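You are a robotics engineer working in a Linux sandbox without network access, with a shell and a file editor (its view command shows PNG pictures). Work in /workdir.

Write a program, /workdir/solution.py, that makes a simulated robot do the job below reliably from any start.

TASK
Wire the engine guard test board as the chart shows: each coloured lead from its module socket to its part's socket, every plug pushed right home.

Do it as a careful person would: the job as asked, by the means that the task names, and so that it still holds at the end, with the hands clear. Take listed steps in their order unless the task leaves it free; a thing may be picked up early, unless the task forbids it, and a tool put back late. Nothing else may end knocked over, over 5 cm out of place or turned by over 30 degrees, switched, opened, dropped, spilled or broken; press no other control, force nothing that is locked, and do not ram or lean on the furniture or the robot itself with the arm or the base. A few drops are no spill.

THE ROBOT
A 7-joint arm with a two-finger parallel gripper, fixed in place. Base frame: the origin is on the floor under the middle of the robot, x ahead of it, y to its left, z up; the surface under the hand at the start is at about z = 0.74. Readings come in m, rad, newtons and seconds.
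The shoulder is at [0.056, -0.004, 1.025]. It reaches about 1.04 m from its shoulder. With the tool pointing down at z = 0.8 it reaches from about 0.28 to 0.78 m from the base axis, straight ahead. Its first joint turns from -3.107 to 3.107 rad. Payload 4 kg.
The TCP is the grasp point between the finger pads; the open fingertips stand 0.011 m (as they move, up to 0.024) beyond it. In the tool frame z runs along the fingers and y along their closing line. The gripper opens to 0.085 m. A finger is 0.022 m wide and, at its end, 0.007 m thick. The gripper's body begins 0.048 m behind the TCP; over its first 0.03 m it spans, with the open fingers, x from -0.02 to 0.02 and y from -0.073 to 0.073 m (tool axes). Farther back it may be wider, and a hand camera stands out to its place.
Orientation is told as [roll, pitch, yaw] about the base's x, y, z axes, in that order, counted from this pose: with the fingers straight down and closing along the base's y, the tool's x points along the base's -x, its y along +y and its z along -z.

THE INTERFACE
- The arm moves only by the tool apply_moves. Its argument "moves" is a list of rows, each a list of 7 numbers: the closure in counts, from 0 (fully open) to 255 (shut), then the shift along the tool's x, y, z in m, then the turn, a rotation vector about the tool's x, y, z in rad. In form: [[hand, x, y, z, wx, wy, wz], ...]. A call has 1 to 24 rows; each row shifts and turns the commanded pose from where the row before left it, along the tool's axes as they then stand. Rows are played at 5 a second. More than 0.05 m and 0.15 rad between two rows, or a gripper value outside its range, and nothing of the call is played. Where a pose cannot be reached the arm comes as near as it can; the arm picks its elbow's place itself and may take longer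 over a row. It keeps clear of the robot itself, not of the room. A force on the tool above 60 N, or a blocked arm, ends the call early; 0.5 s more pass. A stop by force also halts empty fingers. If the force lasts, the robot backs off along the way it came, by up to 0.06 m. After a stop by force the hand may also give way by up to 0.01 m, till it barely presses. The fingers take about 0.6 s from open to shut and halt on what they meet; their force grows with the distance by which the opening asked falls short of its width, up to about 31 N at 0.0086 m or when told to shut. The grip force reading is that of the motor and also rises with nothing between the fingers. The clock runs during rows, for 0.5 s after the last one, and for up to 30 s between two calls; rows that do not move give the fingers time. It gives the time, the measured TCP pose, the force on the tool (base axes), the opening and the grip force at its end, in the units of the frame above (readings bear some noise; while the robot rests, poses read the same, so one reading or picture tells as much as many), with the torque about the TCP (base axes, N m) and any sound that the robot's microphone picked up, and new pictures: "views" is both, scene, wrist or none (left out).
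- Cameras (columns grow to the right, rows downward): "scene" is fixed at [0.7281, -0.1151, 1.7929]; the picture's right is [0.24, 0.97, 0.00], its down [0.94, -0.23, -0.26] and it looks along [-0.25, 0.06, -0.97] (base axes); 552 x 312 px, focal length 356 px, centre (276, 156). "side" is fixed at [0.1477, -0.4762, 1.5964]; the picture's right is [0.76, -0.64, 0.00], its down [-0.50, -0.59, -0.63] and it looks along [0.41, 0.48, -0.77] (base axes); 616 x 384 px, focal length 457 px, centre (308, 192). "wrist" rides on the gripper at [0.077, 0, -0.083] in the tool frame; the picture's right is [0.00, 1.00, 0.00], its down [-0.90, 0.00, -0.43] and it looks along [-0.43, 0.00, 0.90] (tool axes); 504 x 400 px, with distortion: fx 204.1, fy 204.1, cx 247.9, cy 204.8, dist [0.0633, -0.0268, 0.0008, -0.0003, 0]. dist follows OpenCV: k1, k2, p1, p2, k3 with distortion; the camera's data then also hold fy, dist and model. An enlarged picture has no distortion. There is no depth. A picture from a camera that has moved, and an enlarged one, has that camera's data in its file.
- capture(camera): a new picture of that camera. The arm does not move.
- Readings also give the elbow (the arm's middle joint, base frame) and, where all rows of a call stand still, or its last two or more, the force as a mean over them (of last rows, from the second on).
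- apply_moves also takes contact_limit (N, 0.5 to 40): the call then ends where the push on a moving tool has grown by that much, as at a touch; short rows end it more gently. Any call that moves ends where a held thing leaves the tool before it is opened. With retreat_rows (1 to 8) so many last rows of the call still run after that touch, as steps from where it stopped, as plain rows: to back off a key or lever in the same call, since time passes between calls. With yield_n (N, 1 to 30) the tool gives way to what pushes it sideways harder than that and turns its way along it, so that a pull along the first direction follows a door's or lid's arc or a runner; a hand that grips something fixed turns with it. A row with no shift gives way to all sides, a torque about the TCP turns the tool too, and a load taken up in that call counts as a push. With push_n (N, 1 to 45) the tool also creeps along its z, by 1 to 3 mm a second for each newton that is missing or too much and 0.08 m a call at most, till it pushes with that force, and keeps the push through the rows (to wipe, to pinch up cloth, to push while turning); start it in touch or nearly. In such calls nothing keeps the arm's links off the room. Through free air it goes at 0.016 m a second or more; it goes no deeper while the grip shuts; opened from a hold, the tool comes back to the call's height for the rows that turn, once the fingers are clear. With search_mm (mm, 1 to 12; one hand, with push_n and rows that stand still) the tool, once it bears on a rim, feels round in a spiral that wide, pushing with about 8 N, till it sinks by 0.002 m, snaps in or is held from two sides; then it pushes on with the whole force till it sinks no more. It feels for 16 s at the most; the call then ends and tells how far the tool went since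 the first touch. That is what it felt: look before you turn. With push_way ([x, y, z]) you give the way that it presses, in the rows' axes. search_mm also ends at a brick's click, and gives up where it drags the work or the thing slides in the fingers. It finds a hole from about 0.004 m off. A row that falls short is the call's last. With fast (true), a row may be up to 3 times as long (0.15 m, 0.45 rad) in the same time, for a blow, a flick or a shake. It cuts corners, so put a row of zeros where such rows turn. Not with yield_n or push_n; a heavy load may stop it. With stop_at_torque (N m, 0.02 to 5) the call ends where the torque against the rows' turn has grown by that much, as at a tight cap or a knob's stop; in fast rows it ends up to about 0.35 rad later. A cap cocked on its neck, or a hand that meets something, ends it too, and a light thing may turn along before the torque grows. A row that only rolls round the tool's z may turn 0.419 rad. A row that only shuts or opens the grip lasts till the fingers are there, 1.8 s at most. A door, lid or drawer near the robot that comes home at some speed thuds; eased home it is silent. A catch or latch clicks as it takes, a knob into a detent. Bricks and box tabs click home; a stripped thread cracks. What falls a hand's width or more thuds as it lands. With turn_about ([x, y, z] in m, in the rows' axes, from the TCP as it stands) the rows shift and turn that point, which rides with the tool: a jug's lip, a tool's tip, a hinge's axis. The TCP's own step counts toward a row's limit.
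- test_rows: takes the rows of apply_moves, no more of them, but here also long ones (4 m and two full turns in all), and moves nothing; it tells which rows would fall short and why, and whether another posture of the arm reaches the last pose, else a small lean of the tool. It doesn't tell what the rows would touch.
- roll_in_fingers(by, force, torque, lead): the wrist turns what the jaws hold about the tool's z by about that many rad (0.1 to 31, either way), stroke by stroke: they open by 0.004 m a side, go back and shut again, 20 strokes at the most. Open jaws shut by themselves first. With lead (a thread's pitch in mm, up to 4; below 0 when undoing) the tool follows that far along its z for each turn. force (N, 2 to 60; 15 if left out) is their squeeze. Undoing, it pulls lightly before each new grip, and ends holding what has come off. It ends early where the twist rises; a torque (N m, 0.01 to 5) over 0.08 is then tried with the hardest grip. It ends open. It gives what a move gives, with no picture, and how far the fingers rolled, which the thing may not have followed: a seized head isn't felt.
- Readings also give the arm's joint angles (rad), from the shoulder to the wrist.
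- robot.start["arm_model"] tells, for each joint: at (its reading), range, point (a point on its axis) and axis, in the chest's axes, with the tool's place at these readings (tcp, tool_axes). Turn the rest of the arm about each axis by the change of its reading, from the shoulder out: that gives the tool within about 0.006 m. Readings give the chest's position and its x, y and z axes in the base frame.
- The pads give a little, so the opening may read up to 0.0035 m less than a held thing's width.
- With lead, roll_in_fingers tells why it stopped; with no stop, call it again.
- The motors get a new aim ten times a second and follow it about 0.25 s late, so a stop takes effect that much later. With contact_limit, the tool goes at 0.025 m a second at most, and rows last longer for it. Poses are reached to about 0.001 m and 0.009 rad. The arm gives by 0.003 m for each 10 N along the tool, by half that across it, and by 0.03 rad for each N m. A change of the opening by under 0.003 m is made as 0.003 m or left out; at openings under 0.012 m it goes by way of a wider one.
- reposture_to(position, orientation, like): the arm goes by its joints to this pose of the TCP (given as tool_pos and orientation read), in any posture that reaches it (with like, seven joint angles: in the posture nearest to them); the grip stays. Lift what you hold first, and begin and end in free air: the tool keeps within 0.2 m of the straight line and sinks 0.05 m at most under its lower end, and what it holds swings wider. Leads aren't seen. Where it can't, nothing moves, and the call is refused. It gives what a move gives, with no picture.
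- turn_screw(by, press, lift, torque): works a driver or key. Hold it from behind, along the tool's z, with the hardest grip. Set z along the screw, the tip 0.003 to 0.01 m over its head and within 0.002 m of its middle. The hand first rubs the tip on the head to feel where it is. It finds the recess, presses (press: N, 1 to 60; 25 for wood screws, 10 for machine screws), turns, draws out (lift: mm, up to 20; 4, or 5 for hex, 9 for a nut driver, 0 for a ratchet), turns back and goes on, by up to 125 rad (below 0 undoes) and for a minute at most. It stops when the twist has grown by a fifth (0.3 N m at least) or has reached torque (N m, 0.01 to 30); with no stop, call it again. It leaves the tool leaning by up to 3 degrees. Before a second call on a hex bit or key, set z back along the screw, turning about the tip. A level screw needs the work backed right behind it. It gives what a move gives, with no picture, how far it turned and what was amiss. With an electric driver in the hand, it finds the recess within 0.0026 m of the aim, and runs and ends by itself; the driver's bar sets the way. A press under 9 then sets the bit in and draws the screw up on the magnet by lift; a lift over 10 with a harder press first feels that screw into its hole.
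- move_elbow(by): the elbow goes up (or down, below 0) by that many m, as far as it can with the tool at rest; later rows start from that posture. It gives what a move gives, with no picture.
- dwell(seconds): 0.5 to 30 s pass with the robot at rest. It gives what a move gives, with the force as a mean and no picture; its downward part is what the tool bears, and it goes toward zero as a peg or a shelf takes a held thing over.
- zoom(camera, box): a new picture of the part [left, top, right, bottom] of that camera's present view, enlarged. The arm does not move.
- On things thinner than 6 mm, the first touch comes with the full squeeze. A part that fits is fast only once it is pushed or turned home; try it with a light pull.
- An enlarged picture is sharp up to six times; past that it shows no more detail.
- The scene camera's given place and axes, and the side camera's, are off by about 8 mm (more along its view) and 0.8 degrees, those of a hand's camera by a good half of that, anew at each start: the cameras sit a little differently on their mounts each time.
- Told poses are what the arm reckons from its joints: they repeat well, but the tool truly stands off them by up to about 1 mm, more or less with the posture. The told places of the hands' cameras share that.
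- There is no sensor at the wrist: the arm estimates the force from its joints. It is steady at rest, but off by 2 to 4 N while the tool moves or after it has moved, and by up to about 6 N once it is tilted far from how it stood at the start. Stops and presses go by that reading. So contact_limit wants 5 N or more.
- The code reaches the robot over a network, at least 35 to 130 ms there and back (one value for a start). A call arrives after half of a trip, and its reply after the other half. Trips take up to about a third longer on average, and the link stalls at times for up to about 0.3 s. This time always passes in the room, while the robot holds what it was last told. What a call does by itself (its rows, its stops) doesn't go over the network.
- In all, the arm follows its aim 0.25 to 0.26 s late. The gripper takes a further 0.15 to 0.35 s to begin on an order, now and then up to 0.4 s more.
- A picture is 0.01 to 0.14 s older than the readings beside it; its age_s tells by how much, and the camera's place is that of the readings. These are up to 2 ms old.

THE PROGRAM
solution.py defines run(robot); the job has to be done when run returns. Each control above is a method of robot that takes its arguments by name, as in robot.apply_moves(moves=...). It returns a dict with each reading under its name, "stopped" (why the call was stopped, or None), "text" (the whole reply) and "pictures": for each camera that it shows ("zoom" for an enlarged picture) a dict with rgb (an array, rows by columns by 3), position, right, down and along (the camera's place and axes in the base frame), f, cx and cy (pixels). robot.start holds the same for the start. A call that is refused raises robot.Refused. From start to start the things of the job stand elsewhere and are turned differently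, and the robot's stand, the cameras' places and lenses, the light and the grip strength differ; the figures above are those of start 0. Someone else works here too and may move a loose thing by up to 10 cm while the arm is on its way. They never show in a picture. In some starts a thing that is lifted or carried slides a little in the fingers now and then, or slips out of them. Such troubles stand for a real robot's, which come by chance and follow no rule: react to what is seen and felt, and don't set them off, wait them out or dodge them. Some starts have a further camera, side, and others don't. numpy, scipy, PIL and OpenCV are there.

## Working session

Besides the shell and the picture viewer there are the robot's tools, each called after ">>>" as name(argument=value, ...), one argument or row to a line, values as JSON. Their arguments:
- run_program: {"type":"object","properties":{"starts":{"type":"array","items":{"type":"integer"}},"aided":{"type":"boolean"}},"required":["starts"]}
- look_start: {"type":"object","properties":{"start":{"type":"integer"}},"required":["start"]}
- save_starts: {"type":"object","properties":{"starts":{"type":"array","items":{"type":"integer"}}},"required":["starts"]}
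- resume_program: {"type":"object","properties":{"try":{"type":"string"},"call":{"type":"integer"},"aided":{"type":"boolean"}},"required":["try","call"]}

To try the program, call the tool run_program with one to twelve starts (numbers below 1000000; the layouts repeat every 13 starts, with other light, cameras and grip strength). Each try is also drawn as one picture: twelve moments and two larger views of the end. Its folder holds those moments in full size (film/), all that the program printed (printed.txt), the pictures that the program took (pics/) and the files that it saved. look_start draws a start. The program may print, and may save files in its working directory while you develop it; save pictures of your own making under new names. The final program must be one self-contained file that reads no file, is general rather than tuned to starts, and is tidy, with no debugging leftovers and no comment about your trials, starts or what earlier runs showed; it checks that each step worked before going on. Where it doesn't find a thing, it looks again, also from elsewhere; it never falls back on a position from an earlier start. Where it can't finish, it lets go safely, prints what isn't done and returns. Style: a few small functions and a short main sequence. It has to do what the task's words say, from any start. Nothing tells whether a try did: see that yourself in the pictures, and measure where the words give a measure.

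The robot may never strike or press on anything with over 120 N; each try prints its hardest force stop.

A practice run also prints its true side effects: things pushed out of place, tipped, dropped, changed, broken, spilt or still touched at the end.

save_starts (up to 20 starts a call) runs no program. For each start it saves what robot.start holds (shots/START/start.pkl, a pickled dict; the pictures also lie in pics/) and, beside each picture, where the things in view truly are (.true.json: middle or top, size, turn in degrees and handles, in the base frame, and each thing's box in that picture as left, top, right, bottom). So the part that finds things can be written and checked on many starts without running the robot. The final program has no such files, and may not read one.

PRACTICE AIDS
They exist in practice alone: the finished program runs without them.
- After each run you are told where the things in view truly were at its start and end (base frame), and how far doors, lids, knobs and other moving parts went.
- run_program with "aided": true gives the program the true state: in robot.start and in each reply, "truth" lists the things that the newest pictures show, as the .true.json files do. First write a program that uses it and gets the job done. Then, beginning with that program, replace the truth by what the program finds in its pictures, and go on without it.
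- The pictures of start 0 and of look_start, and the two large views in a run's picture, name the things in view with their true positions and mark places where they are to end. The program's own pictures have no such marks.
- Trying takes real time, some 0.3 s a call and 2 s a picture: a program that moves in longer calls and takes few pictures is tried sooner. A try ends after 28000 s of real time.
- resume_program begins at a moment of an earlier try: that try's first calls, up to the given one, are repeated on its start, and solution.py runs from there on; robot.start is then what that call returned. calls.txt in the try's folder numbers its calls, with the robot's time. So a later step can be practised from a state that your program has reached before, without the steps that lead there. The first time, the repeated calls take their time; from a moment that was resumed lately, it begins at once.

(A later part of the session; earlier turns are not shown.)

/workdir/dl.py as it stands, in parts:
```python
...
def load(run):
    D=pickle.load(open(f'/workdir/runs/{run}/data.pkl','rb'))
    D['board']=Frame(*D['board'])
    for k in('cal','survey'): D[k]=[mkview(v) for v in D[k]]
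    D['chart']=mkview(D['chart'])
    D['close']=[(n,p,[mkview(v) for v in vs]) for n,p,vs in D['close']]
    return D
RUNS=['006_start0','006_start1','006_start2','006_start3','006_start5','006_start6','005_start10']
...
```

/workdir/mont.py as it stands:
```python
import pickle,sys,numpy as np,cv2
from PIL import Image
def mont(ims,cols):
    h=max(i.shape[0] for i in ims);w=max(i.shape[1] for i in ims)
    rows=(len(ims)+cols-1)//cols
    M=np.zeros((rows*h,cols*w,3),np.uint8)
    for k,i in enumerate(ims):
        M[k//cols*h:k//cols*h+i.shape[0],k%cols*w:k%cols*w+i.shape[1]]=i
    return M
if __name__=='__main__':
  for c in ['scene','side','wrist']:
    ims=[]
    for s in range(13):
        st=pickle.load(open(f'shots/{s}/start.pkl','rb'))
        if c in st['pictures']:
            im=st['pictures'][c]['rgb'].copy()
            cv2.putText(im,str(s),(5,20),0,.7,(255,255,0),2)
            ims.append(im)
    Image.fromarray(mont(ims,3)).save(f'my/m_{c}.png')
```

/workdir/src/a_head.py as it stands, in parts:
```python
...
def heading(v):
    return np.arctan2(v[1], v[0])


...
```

```bash
cd /workdir && cat src/a_head.py src/b_arm.py
```

```text
"""Wires the engine guard test board as its chart shows."""
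import itertools
from collections import namedtuple

import cv2
import numpy as np
from scipy.optimize import least_squares
from scipy.spatial.transform import Rotation

UP = np.array([0.0, 0.0, 1.0])
TOOL_DOWN = np.diag([-1.0, 1.0, -1.0])
SHOULDER = np.array([0.056, -0.004, 1.025])
UPPER_ARM, FOREARM, HAND_LENGTH = 0.421, 0.314, 0.310
TABLE_Z = 0.74
PARKED = np.array([0.42, 0.0, 1.08])

# The board's frame: origin on its top, between the racks; x towards the chart, y to the left.
BOARD_HEIGHT = 0.03
SOCKETS = np.array([[x, (2.5 - i) * pitch, 0.0] for x, pitch in ((0.015, 0.046), (-0.06, 0.056)) for i in range(6)])
RING_RADIUS = 0.0081
RACK_HOLES = np.array([[0.042 * (i - 2.5), y, -0.005] for y in (0.232, -0.232) for i in range(6)])
# Fixed things as (low corner, high corner, the lead colours that they could be mistaken for).
FIXTURES = [((-0.13, -0.18, -0.03), (0.09, 0.18, 0.0), "white"),
            ((0.051, -0.042, 0.0), (0.08, 0.042, 0.016), "black"),
            ((-0.126, 0.217, -0.03), (0.126, 0.247, -0.005), ""),
            ((-0.126, -0.247, -0.03), (0.126, -0.217, -0.005), "")]
FIXTURES += [((-0.108 - r, y - r, 0.0), (-0.108 + r, y + r, h), alike) for y, r, h, alike in (
    (0.14, 0.011, 0.03, "red yellow"), (0.084, 0.015, 0.018, "red yellow"), (0.028, 0.013, 0.026, "green white black"),
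    (-0.028, 0.014, 0.024, "black white"), (-0.084, 0.009, 0.018, "red"), (-0.14, 0.009, 0.018, "black"))]
FIXTURES += [((x - 0.012, y - 0.011, -0.03), (x + 0.012, y + 0.011, -0.027), "white black")
             for x in (-0.1, 0.06) for y in (0.191, -0.191)]
TABLE_LOW, TABLE_HIGH = np.array([-0.42, -0.51, -0.1]), np.array([0.37, 0.6, -BOARD_HEIGHT])

# The chart's frame: origin amid its dots; x up the sheet, y to the left, z out of the sheet.
CHART_DOTS = np.array([[x, (2.5 - i) * 0.058, 0.0] for x in (0.068, -0.068) for i in range(6)])
CHART_SLOPE = np.radians(59)

# A plug's frame: origin where the pin leaves the body; z along the pin, x along the cord's sleeve.
PLUG_RADIUS, PLUG_LENGTH, PIN_LENGTH = 0.007, 0.028, 0.018
SLEEVE_Z, SLEEVE_RADIUS, SLEEVE_END = -0.007, 0.003, 0.017
PLUG_MIDDLE = np.array([0.0, 0.0, -PLUG_LENGTH / 2])
PIN_TIP = np.array([0.0, 0.0, PIN_LENGTH])
CORD_LENGTH = 0.32

COLOURS = ("yellow", "green", "white", "red", "blue", "black")
HUES = {"yellow": (39.5, 65, 0.56), "green": (85, 170, 0.24), "red": (-25, 17, 0.48), "blue": (205, 245, 0.32)}


def unit(v):
    return v / np.maximum(np.linalg.norm(v, axis=-1, keepdims=True), 1e-12)


def turn(vector):
    return Rotation.from_rotvec(vector).as_matrix()


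def wrapped(angle):
    return (angle + np.pi) % (2 * np.pi) - np.pi


def heading(v):
    return np.arctan2(v[1], v[0])


def level(angle):
    return np.array([np.cos(angle), np.sin(angle), 0.0])


class Frame(namedtuple("Frame", "at axes")):
    """A place with its axes as columns."""

    def point(self, local):
        return self.at + np.asarray(local) @ self.axes.T

    def local(self, points):
        return (np.asarray(points) - self.at) @ self.axes

    def times(self, inner):
        return Frame(self.point(inner.at), self.axes @ inner.axes)

    def inverse(self):
        return Frame(-self.at @ self.axes, self.axes.T)

    def moved(self, shift):
        return Frame(self.at + shift, self.axes)

    def nudged(self, change):
        """Shifted by change[:3] and turned by change[3:], along its own axes."""
        return Frame(self.point(change[:3]), self.axes @ turn(change[3:]))


class Box(namedtuple("Box", "frame low high alike", defaults=[""])):
    """A block between two corners in a frame."""

    def distance(self, points):
        local = self.frame.local(points)
        beyond = np.maximum(self.low - local, local - self.high)
        return np.linalg.norm(np.maximum(beyond, 0), axis=-1) + np.minimum(beyond.max(-1), 0)

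    def hit(self, eye, rays, margin=0.0):
        """How far each ray goes till it meets the block."""
        start, slope = self.frame.local(eye), 1 / (rays @ self.frame.axes + 1e-12)
        one, other = (self.low - start - margin) * slope, (self.high - start + margin) * slope
        enter, leave = np.minimum(one, other).max(-1), np.maximum(one, other).min(-1)
        return np.where((enter < leave) & (enter > 0), enter, np.inf)


def fingertip(width):
    """How far the fingertips stand beyond the TCP at this opening."""
    return np.sqrt(0.057 ** 2 - (width / 2 - 0.005) ** 2) - 0.033


def hand_boxes(tool, width):
    """The fingers, then the rest of the hand and the wrist."""
    tip, y = fingertip(width), width / 2
    finger = [((-0.011, y, tip - 0.008), (0.011, y + 0.008, tip)),
              ((-0.011, y, tip - 0.038), (0.011, y + 0.014, tip - 0.008)),
              ((-0.014, y - 0.002, tip - 0.05), (0.014, y + 0.03, tip - 0.038))]
    finger += [((a[0], -b[1], a[2]), (b[0], -a[1], b[2])) for a, b in finger]
    rest = [((-0.02, -0.06 - y / 3, -0.085), (0.02, 0.06 + y / 3, tip - 0.055)),
            ((-0.04, -0.04, -0.15), (0.04, 0.04, -0.088)), ((-0.056, -0.02, -0.12), (-0.036, 0.02, -0.078)),
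            ((0.062, -0.015, -0.108), (0.094, 0.015, -0.078)), ((0.035, -0.045, -0.168), (0.08, 0.045, -0.138)),
            ((-0.046, -0.046, -0.36), (0.046, 0.046, -0.15))]
    return [Box(tool, low, high) for low, high in finger + rest]


# ---------------------------------------------------------------- the arm

def tool_axes(lean, spin):
    """Tool axes for a lean (level rotation vector) and a spin (0: the camera stands on the far side)."""
    return turn([lean[0], lean[1], 0.0]) @ turn(UP * (spin + np.pi)) @ TOOL_DOWN


def lean_and_spin(pose):
    """The inverse of tool_axes, with the spin on the side that the last joint can reach."""
    z = pose.axes[:, 2]
    lean = unit(np.cross(-UP, z)) * np.arccos(np.clip(-z[2], -1, 1))
    bearing = heading(pose.at - HAND_LENGTH * z - SHOULDER * [0, 1, 1])
    return lean[:2], bearing + wrapped(heading(turn(-lean) @ pose.axes[:, 0]) - bearing)


def posture(pose):
    """Joint angles with the elbow straight up, and their least room to a limit (below 0: out of reach)."""
    wrist = pose.at - HAND_LENGTH * pose.axes[:, 2] - SHOULDER
    reach = np.linalg.norm(wrist)
    bend = np.arccos(np.clip((reach ** 2 - UPPER_ARM ** 2 - FOREARM ** 2) / (2 * UPPER_ARM * FOREARM), -1, 1))
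    raised = np.arccos(wrist[2] / reach) - np.arctan2(FOREARM * np.sin(bend), UPPER_ARM + FOREARM * np.cos(bend))
    hand = (turn(UP * heading(wrist)) @ turn([0, raised + bend, 0])).T @ pose.axes
    twist, fold = np.arctan2(hand[1, 2], hand[0, 2]), np.arccos(np.clip(hand[2, 2], -1, 1))
    roll = np.arctan2(hand[2, 1], hand[2, 0])
    room = min(10 * (0.72 - reach), 2.45 - bend, 2.0 - fold, 2.9 - abs(roll), 2.9 - abs(twist), 4 * wrist[0] - 0.2)
    return [heading(wrist), raised, 0.0, bend, twist, fold, roll], room


def within_reach(point, local, spin=0.0, least_lean=0.0):
    """The most upright tool pose that has its point `local` at `point` and that the arm can take."""
    for lean in np.arange(max(least_lean, 0.0), 0.9, 0.05):
        axes = tool_axes(-lean * level(heading(point) + np.pi / 2), spin)
        pose = Frame(point - axes @ local, axes)
        if np.linalg.norm(pose.at - HAND_LENGTH * axes[:, 2] - SHOULDER) < 0.705:
            break
    return pose


def path(start, end, step):
    """Poses from start to end on a straight line, beginning and ending gently."""
    (lean0, spin0), (lean1, spin1) = lean_and_spin(start), lean_and_spin(end)
    swing = np.linalg.norm(lean1 - lean0) + abs(spin1 - spin0)
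    count = int(np.ceil(max(np.linalg.norm(end.at - start.at) / step, swing / 0.14, 1e-3)))
    parts = np.cumsum(np.convolve(np.ones(count), np.ones(min(count, 3))))
    return [Frame(start.at + t * (end.at - start.at), tool_axes(lean0 + t * (lean1 - lean0), spin0 + t * (spin1 - spin0)))
            for t in parts / parts[-1]]


class Arm:
    """The robot with its newest reading."""

    def __init__(self, robot):
        self.robot, self.reading, self.closure = robot, robot.start, 0
        self.lens = robot.start["pictures"]["wrist"]
        self.told_mount = self.pose.inverse().times(camera_frame(self.lens))
        self.mount_error = np.zeros(6)

    @property
    def pose(self):
        axes = Rotation.from_euler("xyz", self.reading["orientation"]).as_matrix() @ TOOL_DOWN
        return Frame(np.array(self.reading["tool_pos"]), axes)

    @property
    def width(self):
        return self.reading["gripper_width"]

    @property
    def force(self):
        return np.array(self.reading.get("mean force", self.reading["force"]))

    @property
    def mount(self):
        return self.told_mount.nudged(self.mount_error)

    def rows(self, poses):
        steps = [a.inverse().times(b) for a, b in zip([self.pose] + poses, poses)]
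        return [[self.closure, *s.at.tolist(), *Rotation.from_matrix(s.axes).as_rotvec().tolist()] for s in steps]

    def go(self, *goals, step=0.045, rest=1, **options):
        """Moves through the goals; tells whether the last one was reached."""
        poses = [self.pose]
        for goal in goals:
            poses += path(poses[-1], goal, step)
        rows = self.rows(poses[1:]) + [[self.closure] + [0.0] * 6] * rest
        for first in range(0, len(rows), 24):
            self.reading = self.robot.apply_moves(moves=rows[first:first + 24], **options)
            if self.reading["stopped"] or "out of reach" in self.reading["text"]:
                return False
        return True

    def stay(self, rows=2, **options):
        self.reading = self.robot.apply_moves(moves=[[self.closure] + [0.0] * 6] * rows, **options)

    def open_to(self, width):
        self.closure = int(np.clip(round(255 - 3000 * width), 0, 255))
        self.stay()

    def repose(self, pose):
        """Goes to the pose by its joints, elbow up."""
        angles = Rotation.from_matrix(pose.axes @ TOOL_DOWN).as_euler("xyz")
        self.reading = self.robot.reposture_to(position=pose.at.tolist(), orientation=angles.tolist(),
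                                               like=[float(q) for q in posture(pose)[0]])

    def zoom(self, point, span):
        """An enlarged wrist picture, `span` wide round `point`."""
        x, y, z = self.pose.times(self.mount).local(point)
        rows, columns = self.lens["rgb"].shape[:2]
        bulge = 1 + self.lens["dist"][0] * min((x * x + y * y) / z ** 2, 1)
        middle = np.array([self.lens["cx"], self.lens["cy"]]) + self.lens["f"] * bulge * np.array([x, y]) / z
        size = np.array([1.0, rows / columns]) * np.clip(self.lens["f"] * span / z, columns / 6, columns * 0.6)
        corner = np.clip(middle - size / 2, 0, [columns, rows] - size)
        reply = self.robot.zoom(camera="wrist", box=[int(n) for n in (*corner, *(corner + size))])
        return View(reply["pictures"]["zoom"], self.mount_error, self.pose, self.width)

    def look(self, point, offset, span):
        """An enlarged picture of `point`, taken from `point + offset`."""
        lean = np.arctan2(0.4 * span - offset[0], offset[2]) - 0.33
        self.go(within_reach(point + offset, self.mount.at, least_lean=min(lean, 0.7)), rest=2)
        return self.zoom(point, span)
```

```bash
cd /workdir && cat src/c_view.py src/d_board.py src/e_plug.py
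```

```text
# ---------------------------------------------------------------- pictures

def camera_frame(picture):
    axes = np.column_stack([picture["right"], picture["down"], picture["along"]])
    return Frame(np.array(picture["position"]), Rotation.from_matrix(axes).as_matrix())


class View:
    """An enlarged wrist picture with the pose and opening of the hand that took it."""

    def __init__(self, picture, mount_error, tool, width):
        self.rgb, self.f = picture["rgb"], picture["f"]
        self.middle = np.array([picture["cx"], picture["cy"]]) - 0.5
        self.told, self.tool, self.width = camera_frame(picture), tool, width
        self.camera = self.told.nudged(mount_error)

    def project(self, points, camera=None):
        local = (camera or self.camera).local(points)
        return self.middle + self.f * local[..., :2] / np.maximum(local[..., 2:], 1e-3)

    def ray(self, pixels):
        slopes = (np.asarray(pixels) - self.middle) / self.f
        return unit(np.concatenate([slopes, np.ones_like(slopes[..., :1])], -1) @ self.camera.axes.T)

    def at_height(self, pixels, z):
        ray = self.ray(pixels)
        return self.camera.at + ray * (z - self.camera.at[2]) / ray[..., 2:]

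    def sample(self, image, points, outside=0.0):
        """The image's values at an array (rows, ..., 3) of points in the room."""
        pixels = self.project(points).astype(np.float32).reshape(len(points), -1, 2)
        values = cv2.remap(image, pixels, None, cv2.INTER_LINEAR, borderValue=(outside,) * 3)
        return values.reshape(points.shape[:-1] + image.shape[2:])

    def ranges(self, boxes, margin=0.0):
        """For each pixel, how far off the nearest of the boxes is."""
        rows, columns = self.rgb.shape[:2]
        rays = self.ray(np.stack(np.meshgrid(np.arange(0.5, columns, 2), np.arange(0.5, rows, 2)), -1))
        nearest = np.min([np.full(rays.shape[:2], 9.0)] + [b.hit(self.camera.at, rays, margin) for b in boxes], 0)
        return cv2.resize(nearest.astype(np.float32), (columns, rows), interpolation=cv2.INTER_NEAREST)

    def balanced(self, grey):
        return cv2.GaussianBlur(self.rgb.astype(np.float32) / grey.astype(np.float32), (0, 0), 1)


def ramp(x, edge, width):
    return np.clip((x - edge) / width + 0.5, 0, 1)


def likeness(image, colour):
    """How much each pixel (0 to 1) looks like this lead colour; the board's grey is 1 in the image."""
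    hue, saturation, value = np.moveaxis(cv2.cvtColor(image, cv2.COLOR_RGB2HSV), -1, 0)
    if colour == "black":
        return ramp(-value, -0.56, 0.14) * ramp(-saturation * value / (value + 0.08), -0.18, 0.1)
    if colour == "white":
        return ramp(value, 0.58, 0.15) * ramp(-saturation, -0.21, 0.1)
    low, high, vivid = HUES[colour]
    hue = (hue + 60) % 360 - 60
    return ramp(hue, low, 4) * ramp(-hue, -high, 8) * ramp(saturation, vivid, 0.12) * ramp(value, 0.15, 0.1)


def thickness(mask):
    """For each pixel of a mask, the distance to its edge."""
    solid = cv2.morphologyEx((mask > 0.5).astype(np.uint8), cv2.MORPH_CLOSE, np.ones((3, 3), np.uint8))
    return cv2.distanceTransform(solid, cv2.DIST_L2, 5)


def plane_grid(middle, half, pitch):
    x, y = np.meshgrid(*[np.arange(-h, h, pitch) for h in half], indexing="ij")
    return middle + np.stack([x, y, 0 * x], -1)


# ---------------------------------------------------------------- the board

def find_rings(view, middle, half, pitch):
    """Centres of the socket rings, dark or glaring, on the level plane through `middle`."""
    grid = plane_grid(middle, half, pitch)
    grey = view.sample(view.rgb.mean(2, dtype=np.float32), grid, np.nan)
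    n = int(0.0105 / pitch)
    radius = np.hypot(*np.mgrid[-n:n + 1, -n:n + 1]) * pitch
    inked = np.maximum(0.0022 - radius, 0.0005 - abs(radius - RING_RADIUS))
    pattern = cv2.GaussianBlur(np.clip(inked / pitch + 0.5, 0, 1).astype(np.float32), (0, 0), 1)
    unseen = cv2.dilate(np.isnan(grey).astype(np.uint8), np.ones_like(pattern, np.uint8))[n:-n, n:-n]
    match = abs(cv2.matchTemplate(np.nan_to_num(grey), pattern, cv2.TM_CCOEFF_NORMED)) * (1 - unseen)
    peaks = (match == cv2.dilate(match, np.ones_like(pattern, np.uint8))) & (match > 0.55)
    rings = []
    for i, j in np.argwhere(peaks[1:-1, 1:-1]) + 1:
        fine = [(c - a) / (2 * (2 * b - a - c) + 1e-9) for a, b, c in (match[i - 1:i + 2, j], match[i, j - 1:j + 2])]
        rings.append(grid[i + n, j + n] + pitch * np.array([*fine, 0.0]))
    return np.array(rings).reshape(-1, 3)


def match_sockets(rings):
    """The board frame that puts the most sockets on these rings, or None."""
    best, most = None, 7
    for (a, b), (p, q) in itertools.product(itertools.combinations(rings, 2), itertools.permutations(SOCKETS, 2)):
        length = np.linalg.norm(q - p)
        if length > 0.12 and abs(np.linalg.norm(b - a) / length - 1) < 0.04:
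            axes = turn(UP * (heading(b - a) - heading(q - p)))
            board = Frame((a + b - axes @ (p + q)) / 2, axes)
            gaps = np.linalg.norm(board.point(SOCKETS)[:, None] - rings, axis=2).min(1)
            score = np.sum(np.clip(1.2 - gaps / 0.012, 0, 1))
            if score > most:
                best, most = board, score
    return best


def spot_board(arm):
    """The board's rough frame, from a search over the table."""
    for height, x, y in itertools.product((0.36, 0.28), (0.62, 0.72, 0.52), (-0.05, 0.1, -0.2)):
        middle = np.array([x, y, TABLE_Z + BOARD_HEIGHT])
        view = arm.look(middle, [-0.03, 0.0, height], 1.3 * height)
        board = match_sockets(find_rings(view, middle, (0.22, 0.28), 0.0007))
        if board:
            return board
    return None


def fit_board(arm, board):
    """Fits the board's frame and the wrist camera's mounting to the sockets, seen from all sides."""
    seen, views = [], []
    middle = board.point(SOCKETS.mean(0))
    for lean, spin, aside in (((0, 0), 0, 0.13), ((0, 0), 0, -0.13), ((0, -0.2), 1.5, -0.06), ((0.45, -0.2), 1.5, 0),
                              ((0, -0.6), 2.3, 0), ((0, -0.45), 0, 0), ((0, -0.2), -1.5, 0.06), ((-0.45, -0.2), -1.5, 0)):
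        axes, aim = tool_axes(lean, spin), middle + aside * board.axes[:, 1]
        arm.go(Frame(aim - axes @ (arm.mount.at + [-0.05, 0.0, 0.24]), axes), rest=3)
        view = arm.zoom((aim + middle) / 2, 0.3)
        views.append(view)
        for ring in find_rings(view, middle, (0.17, 0.17), 0.0004):
            gaps = np.linalg.norm(board.point(SOCKETS) - ring, axis=1)
            if gaps.min() < 0.021:
                seen.append((view, SOCKETS[gaps.argmin()], view.project(ring)))

    def placed(x):
        return board.nudged(np.r_[x[:3], 0.0, 0.0, x[3]])

    def misfit(x):
        return np.concatenate([v.project(placed(x).point(s), v.told.nudged(x[4:])) - pixel for v, s, pixel in seen])

    if len(seen) < 30:
        return None, views
    fit = least_squares(misfit, np.zeros(10), loss="soft_l1", x_scale=0.01)
    fit = least_squares(misfit, fit.x, loss="cauchy", x_scale=0.01)
    arm.mount_error = fit.x[4:]
    for view in views:
        view.camera = view.told.nudged(arm.mount_error)
    return (placed(fit.x) if np.median(abs(fit.fun)) < 1.5 else None), views


class Bench:
    """What is known of the table: the board, the chart and where the plugs were last seen."""

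    def __init__(self, board, views):
        self.board, self.chart = board, None
        self.table_z = board.at[2] - BOARD_HEIGHT
        patch = plane_grid(board.point([-0.02, 0.0, 0.0]), (0.05, 0.1), 0.004)
        self.grey = np.nanmedian([v.sample(v.rgb.astype(np.float32), patch, np.nan) for v in views], (0, 1, 2))
        self.loose = {colour: [] for colour in COLOURS}
        self.plugged = {}

    def fixtures(self):
        boxes = [Box(self.board, *fixture) for fixture in FIXTURES] + [Box(self.board, TABLE_LOW, TABLE_HIGH)]
        if self.chart:
            boxes.append(Box(self.chart, (-0.14, -0.203, -0.004), (0.175, 0.203, 0.0), " ".join(COLOURS)))
        return boxes


# ---------------------------------------------------------------- finding plugs

def blobs(bench, view, colour):
    """Rough places of the things in a view that have this colour and a plug's thickness."""
    fixtures = bench.fixtures()
    floor = view.ranges(fixtures)
    alike = view.ranges([b for b in fixtures if colour in b.alike] + hand_boxes(view.tool, view.width)[:7], 0.002)
    mask = likeness(view.balanced(bench.grey), colour) * (alike > floor)
    radius = thickness(mask) * (np.minimum(floor, 1) - 0.015) / view.f
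    _, patch = cv2.connectedComponents((radius > 0.003).astype(np.uint8))
    radius[np.isin(patch, patch[radius > 0.0115])] = 0
    radius = cv2.GaussianBlur(radius, (0, 0), 0.002 * view.f / np.median(floor))
    places = []
    while radius.max() > 0.0036:
        row, column = np.unravel_index(radius.argmax(), radius.shape)
        places.append((radius.max(), view.camera.at + view.ray([column, row]) * (floor[row, column] - 0.011)))
        cv2.circle(radius, (int(column), int(row)), int(0.022 * view.f / floor[row, column]), 0, -1)
    return places


def outline(at, axes, eye):
    """Points on the outlines of plugs (at: n x 3, axes: n x 3 x 3) as seen from `eye`, and outward normals."""
    fillet = 0.0008
    radius, arc = PLUG_RADIUS - fillet, np.linspace(0.2, np.pi - 0.2, 11)[:, None]
    at, sleeve, axis = at[:, None], axes[:, None, :, 0], axes[:, None, :, 2]
    points, normals = [], []
    for way, z in ((1, -fillet), (-1, fillet - PLUG_LENGTH)):
        sight = unit(at + z * axis - eye)
        facing = np.sum(axis * sight, -1, keepdims=True)
        side = unit(np.cross(axis, sight))
        normal = unit(side * abs(facing) * np.cos(arc) + way * np.cross(sight, side) * np.sin(arc))
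        rim = side * np.cos(arc) - way * np.sign(facing) * np.cross(side, axis) * np.sin(arc)
        points.append(at + z * axis + radius * rim + fillet * normal)
        normals.append(normal)
    for line, size, middles in ((axis, PLUG_RADIUS, at + np.linspace(-0.002, -0.026, 10)[:, None] * axis),
                                (sleeve, SLEEVE_RADIUS, at + SLEEVE_Z * axis + np.linspace(0.01, 0.016, 4)[:, None] * sleeve)):
        side = unit(np.cross(line, middles - eye))
        points += [middles + size * side, middles - size * side]
        normals += [side, -side]
    return np.concatenate(points, 1), np.concatenate(normals, 1)


class Silhouette:
    """What one view shows of the plugs of one colour."""

    def __init__(self, bench, view, colour):
        self.view, self.image = view, view.balanced(bench.grey)
        self.mask = likeness(self.image, colour)
        self.soft = cv2.GaussianBlur(self.mask, (0, 0), view.f / 250)
        self.free = view.ranges(bench.fixtures() + hand_boxes(view.tool, view.width + 0.003)[:7])

    def visible(self, points):
        return self.view.sample(self.free, points) > np.linalg.norm(points - self.view.camera.at, axis=-1) - 0.004

    def contrast(self, at, axes, gap):
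        """For each plug pose and outline point, how much more of the colour lies inside than outside."""
        points, normals = outline(at, axes, self.view.camera.at)
        inside, outside = (self.view.sample(self.soft, points + g * normals) for g in (-gap, gap))
        return np.where(self.visible(points), inside * (1.25 - outside), 0.4)

    def edges(self, plug, search):
        """For each outline point: where the picture has that edge, the outward normal, and how clear it is."""
        points, normals = (a[0] for a in outline(plug.at[None], plug.axes[None], self.view.camera.at))
        steps = np.arange(-search - 0.0008, search + 0.00085, 0.0001)
        lines = points[:, None] + steps[:, None] * normals[:, None]
        colours, mask = np.sqrt(self.view.sample(self.image, lines) + 0.02), self.view.sample(self.mask, lines)
        change = colours[:, 10:-6] - colours[:, 6:-10]
        slope = np.linalg.norm(change - 0.7 * change.mean(-1, keepdims=True), axis=-1)
        clear = slope * (0.03 + mask[:, :-16]) * (1.3 - mask[:, 16:]) * (1 - 0.4 * (steps[8:-8] / search) ** 2)
        peak = clear.argmax(1)
        near = slope ** 4 * (abs(np.arange(slope.shape[1]) - peak[:, None]) <= 3) + 1e-15
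        found = points + normals * (near @ steps[8:-8] / near.sum(1))[:, None]
        return found, normals, np.clip(clear.max(1) / 0.02 - 0.15, 0, 1) * self.visible(points + 0.001 * normals)


def best_poses(shapes, at, axes, gap, count, part=slice(0, -8)):
    score = sum(s.contrast(at, axes, gap)[:, part].mean(1) for s in shapes)
    return [Frame(at[i], axes[i]) for i in np.argsort(-score)[:count]]


def scatter(plug, shift, swing, count, rng):
    """Poses round a plug's, turned about its middle; the first is its own."""
    noise = rng.normal(size=(count, 6)) * (np.arange(count) > 0)[:, None]
    axes = plug.axes @ turn(swing * noise[:, 3:] * [1, 1, 0])
    return plug.point(PLUG_MIDDLE) + shift * noise[:, :3] - axes @ PLUG_MIDDLE, axes


def with_sleeve(shapes, plug):
    """The same body, with its pin and sleeve on the sides where the pictures show the sleeve."""
    axes = np.array([plug.axes @ turn([flip, 0, 0]) @ turn(UP * angle)
                     for flip in (0, np.pi) for angle in np.arange(0, 2 * np.pi, 0.13)])
    return best_poses(shapes, plug.point(PLUG_MIDDLE) - axes @ PLUG_MIDDLE, axes, 0.0013, 1, slice(-8, None))[0]


def snap(shapes, plug, prior=lambda plug: [], searches=(0.002, 0.0012, 0.0007)):
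    """Moves a plug's outline onto the pictures' edges; gives the pose and the share of edges that agree."""
    for search in searches:
        edges = [s.edges(plug, search) for s in shapes]

        def gaps(change):
            moved, all_gaps = plug.nudged(change), []
            for shape, (found, normals, _) in zip(shapes, edges):
                eye = shape.view.camera.at
                points = outline(moved.at[None], moved.axes[None], eye)[0][0]
                along = np.linalg.norm(found - eye, axis=1, keepdims=True)
                all_gaps.append(np.sum((eye + unit(points - eye) * along - found) * normals, 1))
            return np.concatenate(all_gaps)

        weight = np.concatenate([e[2] for e in edges])
        fit = least_squares(lambda c: np.r_[gaps(c) * weight / (search / 4), prior(plug.nudged(c)), c[3:] * 2],
                            np.zeros(6), loss="cauchy", x_scale=[0.001] * 3 + [0.05] * 3, max_nfev=12)
        agreeing = np.mean((abs(gaps(fit.x)) < 0.0004) * weight)
        plug = plug.nudged(fit.x)
    return plug, agreeing


def fit_plug(bench, views, colour, near):
    """The pose of the plug of this colour that the views show within 3 cm of `near`, or None."""
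    shapes, rng = [Silhouette(bench, view, colour) for view in views], np.random.default_rng(0)
    grid = near + np.mgrid[-15:16, -15:16, -15:16].reshape(3, 31, -1).transpose(1, 2, 0) * 0.002
    depth = [np.where(s.visible(grid), s.view.sample(thickness(s.mask), grid) / s.view.f
                      * np.linalg.norm(grid - s.view.camera.at, axis=-1), 0.003) for s in shapes]
    core = np.mean(np.minimum(depth, PLUG_RADIUS), 0) - 0.02 * np.linalg.norm(grid - near, axis=-1)
    core[grid[..., 2] < bench.table_z + 0.004] = 0
    middles = grid.reshape(-1, 3)[rng.choice(np.argsort(-core.ravel())[:80], 3000)]
    axes = Rotation.random(3000, random_state=0).as_matrix()
    guesses = best_poses(shapes, middles - axes @ PLUG_MIDDLE, axes, 0.002, 5)
    for shift, swing in ((0.003, 0.2), (0.002, 0.12), (0.001, 0.08), (0.0006, 0.04)):
        guesses = [best_poses(shapes, *scatter(g, shift, swing, 100, rng), 0.0015, 1)[0] for g in guesses]
    plug = best_poses(shapes, *map(np.array, zip(*guesses)), 0.0015, 1)[0]
    plug, agreeing = snap(shapes, with_sleeve(shapes, plug))
    return plug, agreeing
```

```bash
cd /workdir && cat dl.py t_fit.py e2.py explib.py e1.py truth.py; ls -la runs/006_start0 runs/004_start4 runs/003_start7; du -sh runs/*; free -g; nproc
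```

```text
import glob,pickle,sys,numpy as np,cv2
from PIL import Image
from mont import mont
src=''.join(open(f).read() for f in sorted(glob.glob('/workdir/src/*.py')))
exec(compile(src,'all','exec'),globals())
open('/tmp/all.py','w').write(src)
def mkview(d):
    v=View.__new__(View)
    for k,x in d.items(): setattr(v,k,Frame(*x) if k in('told','tool','camera') else x)
    return v
def load(run):
    D=pickle.load(open(f'/workdir/runs/{run}/data.pkl','rb'))
    D['board']=Frame(*D['board'])
    for k in('cal','survey'): D[k]=[mkview(v) for v in D[k]]
    D['chart']=mkview(D['chart'])
    D['close']=[(n,p,[mkview(v) for v in vs]) for n,p,vs in D['close']]
    return D
RUNS=['006_start0','006_start1','006_start2','006_start3','006_start5','006_start6','005_start10']
def show(ims,cols,scale=1,name='a'):
    M=mont(ims,cols); M=cv2.resize(M,None,fx=scale,fy=scale,interpolation=cv2.INTER_AREA); Image.fromarray(M).save(f'/workdir/my/{name}.png')
from dl import *
import time
def draw(v,plug,crop=True):
    im=v.rgb.copy()
    P=outline(plug.at[None],plug.axes[None],v.camera.at)[0][0]
    for q in v.project(np.r_[P,plug.point([PIN_TIP])]): cv2.circle(im,(int(round(q[0])),int(round(q[1]))),2,(255,0,255),-1)
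    return im
if __name__=='__main__':
  ims=[]
  for r in RUNS:
    D=load(r); B=Bench(D['board'],D['cal']); o=[]
    for n,p,vs in D['close']:
        if n=='white': continue
        t=[t for t in D['truth'] if np.allclose(t['centre'],p)][0]
        t0=time.time()
        plug,ag=fit_plug(B,vs,n.split()[0],p+[.004,-.005,.003])
        e=np.linalg.norm(plug.point([.005,0,-.005])-p)*1000
        tilt=np.degrees(np.arccos(-plug.axes[2,2])); yaw=np.degrees(wrapped(heading(plug.axes[:,0])-np.radians(t['yaw'])))
        o.append(f"{n[:3]} {e:.1f} {tilt-t['tilt']:.0f} {yaw:.0f} a{ag:.2f}")
        if e>2.5: ims+=[draw(v,plug) for v in vs]
    print(r[4:],' | '.join(o),round(time.time()-t0,1))
  if ims: show(ims[:18],6,.5)
import pickle
def run(robot):
    arm=Arm(robot); D={'survey':[],'close':[]}
    try:
        arm.reading=robot.apply_moves(moves=arm.rows([Frame(arm.pose.at+(PARKED-arm.pose.at)*t,arm.pose.axes) for t in np.linspace(0,1,13)[1:]]))
        truth=[t for t in robot.start['truth'] if 'plug' in t['name']]
        arm.repose(within_reach(PARKED,np.zeros(3)))
        print('q',arm.reading['joint angles'],np.round(posture(arm.pose)[0],3))
        go0=arm.go
        def go(*a,**k):
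            ok=go0(*a,**k)
            dq=np.array(arm.reading['joint angles'])-posture(arm.pose)[0]
            if not ok or abs(dq).max()>.5: print('go',ok,np.round(a[-1].at,3),arm.reading['joint angles'],np.round(dq,2),round(posture(a[-1])[1],2),arm.reading['stopped'])
            return ok
        arm.go=go
        b=spot_board(arm); print('rough',b.at,heading(b.axes[:,0]))
        b,views=fit_board(arm,b); print('fit',b.at,heading(b.axes[:,0]),np.round(arm.mount_error*1000,1))
        D.update(board=tuple(b),cal=[vars(v) for v in views],truth=truth,err=arm.mount_error)
        p=b.point([.24,0,.1])
        D['chart']=vars(arm.look(p,[-.27,0,.17],.5))
        for u,v in ((.07,.25),(-.2,.25),(-.27,0),(-.03,0),(-.2,-.25),(.07,-.25)):
            p=b.point([u,v,-.02])
            D['survey'].append(vars(arm.look(p,b.axes@[-.02,-.16*v,.33],.44)))
        pts=[(t['name'],np.array(t['centre'])) for t in truth]+[('white',b.point([.1,-.25,-.01]))]
        pts.sort(key=lambda t:t[1][1])
        for name,p in pts:
            vs=[]
            for a in (0,2.1,4.2):
                o=.06*level(heading(p)+a)+UP*(.935-p[2])
                vs.append(vars(arm.look(p,o,.11 if name!='white' else .2)))
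            D['close'].append((name,p,vs))
    finally:
        def plain(o):
            if isinstance(o,Frame): return tuple(o)
            if isinstance(o,dict): return {k:plain(v) for k,v in o.items()}
            if isinstance(o,(list,tuple)): return [plain(v) for v in o]
            return o
        pickle.dump(plain(D),open('data.pkl','wb'))
import numpy as np, pickle, time, cv2
from scipy.spatial.transform import Rotation as Rot
R0=np.diag([-1.,1.,-1.])
def pose(r):
    return np.array(r['tool_pos']), Rot.from_euler('xyz',r['orientation']).as_matrix()@R0
def ori(yaw=0,pitch=0):
    return Rot.from_euler('yz',[pitch,yaw],degrees=True).as_matrix()@R0
STD=['clock','tool_pos','orient','force','wrist_t','grip','finger','joint','elbow','chest','mean f']
class X:
    def __init__(s,robot): s.rb=robot; s.r=robot.start; s.hand=0; s.D=[]; s.sheet=[]
    def log(s,tag=''):
        r=s.r
        print(tag,np.round(np.array(r['tool_pos'])*1000,1).tolist(),'F',r['force'],'w',r['gripper_width'],r['finger_force'],'q',np.round(r['joint angles'],1).tolist(),r['stopped'] or '',[l for l in r['text'].split('\n') if not any(l.startswith(k) for k in STD)] or '')
    def go(s,p,R=None,step=.04,still=1,tag='',**kw):
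        p=np.array(p,float)
        p0,Ra=pose(s.r)
        if R is None: R=s.R
        s.R=R
        w=Rot.from_matrix(Ra.T@R).as_rotvec()
        n=int(max(1,np.ceil(np.linalg.norm(p-p0)/step),np.ceil(np.linalg.norm(w)/.14)))
        rows=[]
        for i in range(n):
            Ri=Ra@Rot.from_rotvec(w*i/n).as_matrix()
            rows.append([s.hand,*(Ri.T@(p-p0)/n),*(w/n)])
        rows+=[[s.hand,0,0,0,0,0,0]]*still
        rows=[[float(x) for x in r] for r in rows]
        for i in range(0,len(rows),24):
            s.r=s.rb.apply_moves(moves=rows[i:i+24],**kw)
            if s.r['stopped']: break
        if tag is not None: s.log(tag)
    def grip(s,h,tag='grip'):
        s.hand=h; s.r=s.rb.apply_moves(moves=[[h,0,0,0,0,0,0]]*2); s.log(tag)
    def repost(s,p,R,like):
        s.R=R
        s.r=s.rb.reposture_to(position=[float(x) for x in p],orientation=Rot.from_matrix(R@R0).as_euler('xyz').tolist(),like=like); s.log('repost')
    def at(s,Xp,mm,cam='wrist',tag=''):
        c=s.rb.capture(camera=cam)['pictures'][cam]
        d=np.array(Xp)-c['position'];z=d@c['along']
        u=c['cx']+c['f']*(d@c['right'])/z;v=c['cy']+c['f']*(d@c['down'])/z
        h=c['f']*mm/z/2
        H,W=c['rgb'].shape[:2]
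        r=s.rb.zoom(camera=cam,box=[int(max(0,u-h)),int(max(0,v-h*H/W)),int(min(W,u+h)),int(min(H,v+h*H/W))])
        p=r['pictures']['zoom']; s.D.append(dict(p,cam=cam,tag=tag,reading={a:b for a,b in s.r.items() if a!='pictures'}))
        im=cv2.resize(p['rgb'],(400,int(400*p['rgb'].shape[0]/p['rgb'].shape[1])),interpolation=cv2.INTER_AREA)[:320]
        cv2.putText(im,tag,(3,14),0,.5,(0,255,255),1); s.sheet.append(im)
    def save(s):
        pickle.dump(s.D,open('data.pkl','wb'))
        n=len(s.sheet); M=np.zeros(((n+3)//4*320,1600,3),np.uint8)
        for k,i in enumerate(s.sheet): M[k//4*320:k//4*320+i.shape[0],k%4*400:k%4*400+400]=i
        cv2.imwrite('sheet.png',M[...,::-1])
def run(robot):
    x=X(robot)
    try: main(x)
    finally: x.save()
def main(x):
    A=np.array([.505,-.192,.8005])
    x.repost(A+[0,0,.12],ori(270),[0.3,.6,0,1.5,0,1.,1.5])
    print(x.rb.test_rows(moves=[[0,0,0,0,0,0,1.],[0,0,0,0,0,0,-4.],[0,.6,0,0,0,0,0]]))
    x.grip(170)
    x.go(A,step=.02)
    x.at(A-[0,0,.025],.06,tag='before')
    x.grip(255)
    for dz in (.004,.01,.025): x.go(A+[0,0,dz],step=.005,still=2,tag='pull')
    x.at(A,.06,tag='held')
    for z in (.95,1.0,1.02,1.035,1.05,1.065,1.08,1.11):
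        x.go([.547,-.192,z],still=2,tag='lift')
        if z in(1.02,1.05,1.11): x.at([.547,-.192,.92],.7,'scene',str(z))
    x.go([.32,.1,1.11],ori(180))
    x.go([.32,.18,1.08],ori(180))
    x.at([.32,.18,.92],.7,'scene','over')
    x.go([.33,.18,1.0],step=.02)
    x.go([.45,.18,.92],step=.02)
    x.go([.55,.18,.85],step=.02)
    x.at([.45,.18,.8],.5,'scene','laid')
    S=np.array([.55,.18,.8055])
    x.go(S+[0,0,.021],step=.01,still=2)
    x.at([.55,.18,.785],.06,tag='above')
    for dz in (.017,.014,.011,.008,.005,.002,0,-.002,-.004,-.006,-.008):
        x.go(S+[0,0,dz],step=.003,still=2,tag=f'ins {dz}')
    x.at([.55,.18,.785],.06,tag='in')
    x.grip(170)
    x.go(S+[0,0,.05],step=.02)
    x.at([.55,.18,.785],.06,tag='let go')
    x.grip(255)
    for dz in (.018,.016,.014,.012,.01,.008,.006,.004): x.go(S+[0,0,dz],step=.01,still=2,tag=f'press {dz}')
    x.go(S+[0,0,.1],step=.02)
    x.at([.55,.18,.785],.12,'scene',tag='end')
    x.at([.45,.18,.785],.5,'side',tag='end')
import json,glob,pickle
def truth(s):
    T=[]
    for f in sorted(glob.glob(f'shots/{s}/pics/*.true.json')):
        for t in json.load(open(f))['things']:
            if not any(u['name']==t['name'] and u['centre']==t['centre'] for u in T): T.append(t)
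    return T
if __name__=='__main__':
  names=set()
  for s in range(13):
    st=pickle.load(open(f'shots/{s}/start.pkl','rb'))
    print('== start',s,st['tool_pos'],st['orientation'],st['chest position'], {c:(round(p['f']),p['rgb'].shape[:2]) for c,p in st['pictures'].items()})
    o=[]
    for t in sorted(truth(s),key=lambda t:t['name']):
        names.add(t['name'])
        if 'plug' in t['name']: o.append(f"{t['name'][:3]} {int(t['centre'][0]*1000)},{int(t['centre'][1]*1000)},{int(t['centre'][2]*1000)} y{int(t['yaw'])} t{t['tilt']}")
    print(' | '.join(o))
  print(names)
runs/003_start7:
total 13876
drwxr-xr-x  2 agent agent     4096 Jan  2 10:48 .
drwxr-xr-x 13 agent agent     4096 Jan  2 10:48 ..
-rw-r--r--  1 agent agent      907 Jan  1  1970 calls.txt
-rw-r--r--  1 agent agent 12932153 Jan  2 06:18 data.pkl
-rw-r--r--  1 agent agent  1251767 Jan  1  1970 film.png
-rw-r--r--  1 agent agent     1376 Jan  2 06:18 printed.txt
-rw-r--r--  1 agent agent     2513 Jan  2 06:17 solution.py

runs/004_start4:
total 9664
drwxr-xr-x  2 agent agent    4096 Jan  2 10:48 .
drwxr-xr-x 13 agent agent    4096 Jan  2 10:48 ..
-rw-r--r--  1 agent agent    1369 Jan  1  1970 calls.txt
-rw-r--r--  1 agent agent 6850462 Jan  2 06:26 data.pkl
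-rw-r--r--  1 agent agent 1346729 Jan  1  1970 film.png
-rw-r--r--  1 agent agent    7528 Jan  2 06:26 printed.txt
-rw-r--r--  1 agent agent 1663380 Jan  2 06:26 sheet.png
-rw-r--r--  1 agent agent    4290 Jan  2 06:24 solution.py

runs/006_start0:
total 29384
drwxr-xr-x  2 agent agent     4096 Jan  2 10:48 .
drwxr-xr-x 13 agent agent     4096 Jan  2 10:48 ..
-rw-r--r--  1 agent agent     1879 Jan  1  1970 calls.txt
-rw-r--r--  1 agent agent 28772104 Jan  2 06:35 data.pkl
-rw-r--r--  1 agent agent  1275315 Jan  1  1970 film.png
-rw-r--r--  1 agent agent     4710 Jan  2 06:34 printed.txt
-rw-r--r--  1 agent agent    15220 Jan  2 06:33 solution.py
880K	runs/002_start0
14M	runs/003_start11
14M	runs/003_start7
9.5M	runs/004_start4
29M	runs/005_start10
29M	runs/006_start0
29M	runs/006_start1
29M	runs/006_start2
29M	runs/006_start3
29M	runs/006_start5
29M	runs/006_start6
               total        used        free      shared  buff/cache   available
Mem:               3           0           3           0           0           3
Swap:              0           0           0
2
```

View /workdir/my/a.png

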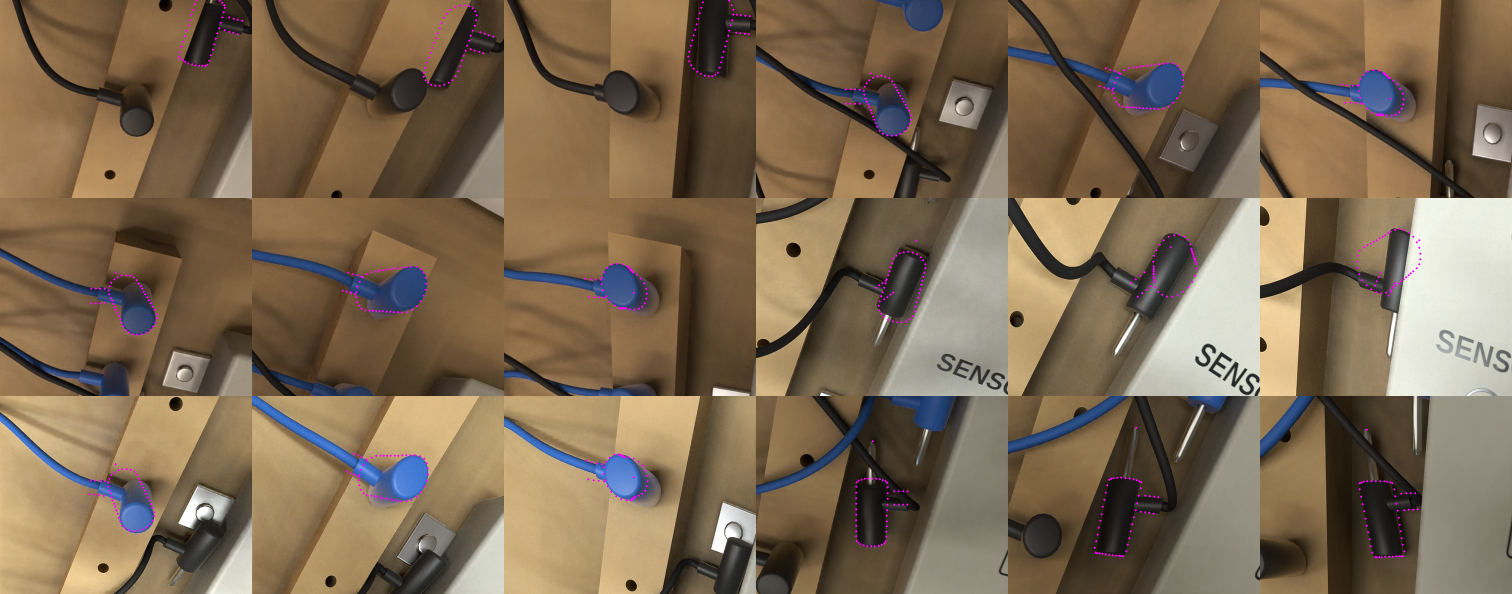

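View /workdir/start0/pics/000_side.png

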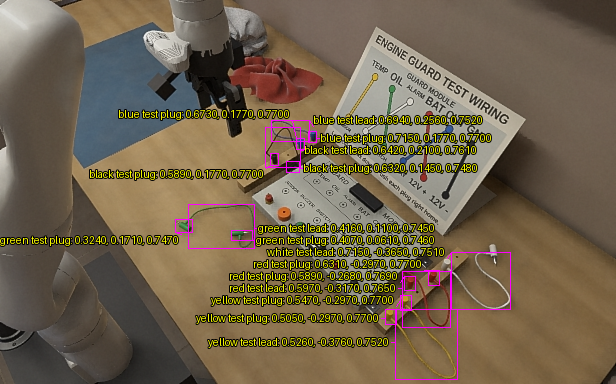

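```bash
cd /workdir && cat > /tmp/q.py <<'E'
from dl import *
for r in RUNS[:6]:
    D=load(r); print(r, np.round(D['board'].at,4), round(heading(D['board'].axes[:,0]),4), np.round(D['err'],5).tolist())
D=load(RUNS[0])
for t in D['truth']: print(t)
E
PYTHONPATH=. python /tmp/q.py; cat runs/006_start0/calls.txt | head -30; cat runs/004_start4/printed.txt | cut -c1-200 | tail -32
```

```text
1 3.0 s apply_moves
2 11.4 s reposture_to
3 13.4 s apply_moves
4 13.4 s zoom
5 15.9 s apply_moves
6 16.0 s zoom
7 18.8 s apply_moves
8 18.9 s zoom
9 23.1 s apply_moves
10 23.2 s zoom
11 25.6 s apply_moves
12 25.7 s zoom
13 29.5 s apply_moves
14 29.6 s zoom
15 34.8 s apply_moves
16 34.9 s zoom
17 39.2 s apply_moves
18 39.2 s zoom
19 41.6 s apply_moves
20 41.7 s zoom
21 46.1 s apply_moves
22 46.2 s zoom
23 48.6 s apply_moves
24 48.7 s zoom
25 51.3 s apply_moves
26 51.4 s zoom
27 53.7 s apply_moves
28 53.8 s zoom
29 56.4 s apply_moves
30 56.5 s zoom
lift [547.7, -192.6, 1064.4] F [-0.4, -0.4, 0.0] w 0.0137 32.4 q [-0.2, 0.5, 0.3, 1.1, -0.1, 1.5, 2.0]  
lift [546.9, -191.8, 1080.2] F [-0.4, 0.4, -1.0] w 0.0137 32.3 q [-0.2, 0.5, 0.3, 1.1, -0.1, 1.6, 2.0]  
lift [546.3, -192.1, 1108.2] F [0.3, 0.4, -6.3] w 0.0137 32.8 q [-0.2, 0.5, 0.3, 1.0, -0.1, 1.7, 2.0]  
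 [321.1, 101.3, 1110.6] F [-0.7, 0.5, -0.7] w 0.0137 32.9 q [0.3, -0.1, -0.0, 1.7, -0.0, 1.5, -0.4]  
 [320.3, 180.6, 1079.7] F [0.2, -0.4, 0.3] w 0.0137 33.6 q [0.4, 0.0, -0.2, 1.7, 0.0, 1.4, -0.6]  
 [329.5, 178.4, 1000.2] F [-0.8, 0.7, 0.2] w 0.0137 32.6 q [0.4, 0.1, -0.2, 1.9, 0.0, 1.1, -0.6]  
 [450.7, 181.0, 920.3] F [-1.0, -0.1, 0.3] w 0.0137 33.3 q [0.3, 0.4, -0.1, 1.8, 0.1, 1.0, -0.5]  
 [549.9, 180.9, 848.6] F [-1.2, 0.0, 0.6] w 0.0137 33.2 q [0.3, 0.7, -0.1, 1.5, 0.1, 0.9, -0.4]  
 [549.7, 179.9, 826.5] F [-0.3, -0.3, 1.1] w 0.0137 33.0 q [0.3, 0.7, -0.1, 1.5, 0.1, 0.9, -0.4]  
ins 0.017 [550.2, 179.6, 822.4] F [0.2, -0.4, 0.1] w 0.0137 32.9 q [0.3, 0.7, -0.1, 1.5, 0.1, 0.9, -0.4]  
ins 0.014 [550.3, 179.9, 819.7] F [-0.5, 0.2, 0.1] w 0.0137 32.5 q [0.3, 0.7, -0.1, 1.5, 0.1, 0.9, -0.4]  
ins 0.011 [549.4, 180.3, 816.9] F [0.6, 0.5, 2.2] w 0.0137 33.6 q [0.3, 0.7, -0.1, 1.5, 0.1, 0.8, -0.4]  
ins 0.008 [549.8, 180.1, 817.1] F [-2.8, -0.4, 8.1] w 0.0137 32.8 q [0.3, 0.8, -0.1, 1.5, 0.1, 0.9, -0.4]  
ins 0.005 [549.1, 180.2, 816.4] F [-8.2, -2.1, 19.0] w 0.0137 33.3 q [0.3, 0.8, -0.1, 1.5, 0.1, 0.8, -0.4]  
ins 0.002 [547.2, 181.0, 809.9] F [-12.4, -2.2, 26.3] w 0.0137 32.7 q [0.3, 0.8, -0.1, 1.6, 0.1, 0.8, -0.4]  
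ins 0 [548.9, 180.7, 808.9] F [-16.7, -0.7, 31.9] w 0.0137 32.3 q [0.3, 0.8, -0.1, 1.5, 0.1, 0.8, -0.4]  
ins -0.002 [554.1, 180.3, 797.4] F [-6.5, 2.5, 17.4] w 0.0133 32.5 q [0.3, 0.8, -0.1, 1.6, 0.1, 0.8, -0.4]  
ins -0.004 [553.5, 180.3, 797.5] F [0.4, 3.9, 9.6] w 0.0133 33.2 q [0.3, 0.8, -0.1, 1.5, 0.1, 0.8, -0.4]  
ins -0.006 [550.3, 179.0, 797.6] F [3.3, 3.1, 5.6] w 0.0133 32.5 q [0.3, 0.8, -0.1, 1.6, 0.1, 0.8, -0.4]  
ins -0.008 [550.0, 179.0, 797.6] F [3.2, 2.4, 5.4] w 0.0133 32.7 q [0.3, 0.8, -0.1, 1.6, 0.1, 0.8, -0.4]  
grip [550.5, 179.7, 798.2] F [0.2, 0.5, -0.4] w 0.0281 0.0 q [0.3, 0.8, -0.1, 1.6, 0.1, 0.8, -0.4]  
 [547.0, 179.0, 851.8] F [-0.4, 0.3, -0.1] w 0.0281 0.1 q [0.3, 0.7, -0.1, 1.5, 0.1, 0.9, -0.4]  
grip [547.1, 179.0, 851.7] F [-0.3, 0.3, -0.2] w 0.0 26.3 q [0.3, 0.7, -0.1, 1.5, 0.1, 0.9, -0.4]  
press 0.018 [550.2, 179.8, 822.7] F [0.3, 0.1, 1.5] w 0.0 26.3 q [0.3, 0.7, -0.1, 1.5, 0.1, 0.9, -0.4]  
press 0.016 [550.1, 179.6, 821.8] F [0.2, 0.4, 0.5] w 0.0 26.3 q [0.3, 0.7, -0.1, 1.5, 0.1, 0.9, -0.4]  
press 0.014 [549.9, 180.6, 819.4] F [0.1, 0.3, 0.7] w 0.0 26.3 q [0.3, 0.7, -0.1, 1.5, 0.1, 0.8, -0.4]  
press 0.012 [550.3, 179.9, 817.4] F [0.4, 0.3, 1.1] w 0.0 26.7 q [0.3, 0.8, -0.1, 1.5, 0.1, 0.9, -0.4]  
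press 0.01 [549.3, 180.3, 815.4] F [-0.2, -0.4, 1.5] w 0.0 26.6 q [0.3, 0.8, -0.1, 1.5, 0.1, 0.9, -0.4]  
press 0.008 [551.1, 179.7, 813.9] F [-0.4, 0.3, 1.5] w 0.0 26.4 q [0.3, 0.8, -0.1, 1.5, 0.1, 0.8, -0.4]  
press 0.006 [549.2, 179.9, 811.6] F [0.5, 0.4, 1.4] w 0.0 26.7 q [0.3, 0.8, -0.1, 1.6, 0.1, 0.8, -0.4]  
press 0.004 [550.2, 179.8, 809.1] F [0.1, 0.0, 0.0] w 0.0 26.8 q [0.3, 0.8, -0.1, 1.5, 0.1, 0.8, -0.4]  
 [549.8, 180.5, 906.3] F [0.6, -0.4, -1.8] w 0.0 25.9 q [0.3, 0.6, -0.1, 1.4, 0.1, 1.1, -0.4]  Traceback (most recent call last):
  File "/tmp/q.py", line 1, in <module>
    from dl import *
  File "/workdir/dl.py", line 1, in <module>
    import glob,pickle,sys,numpy as np,cv2
ModuleNotFoundError: No module named 'cv2'
```

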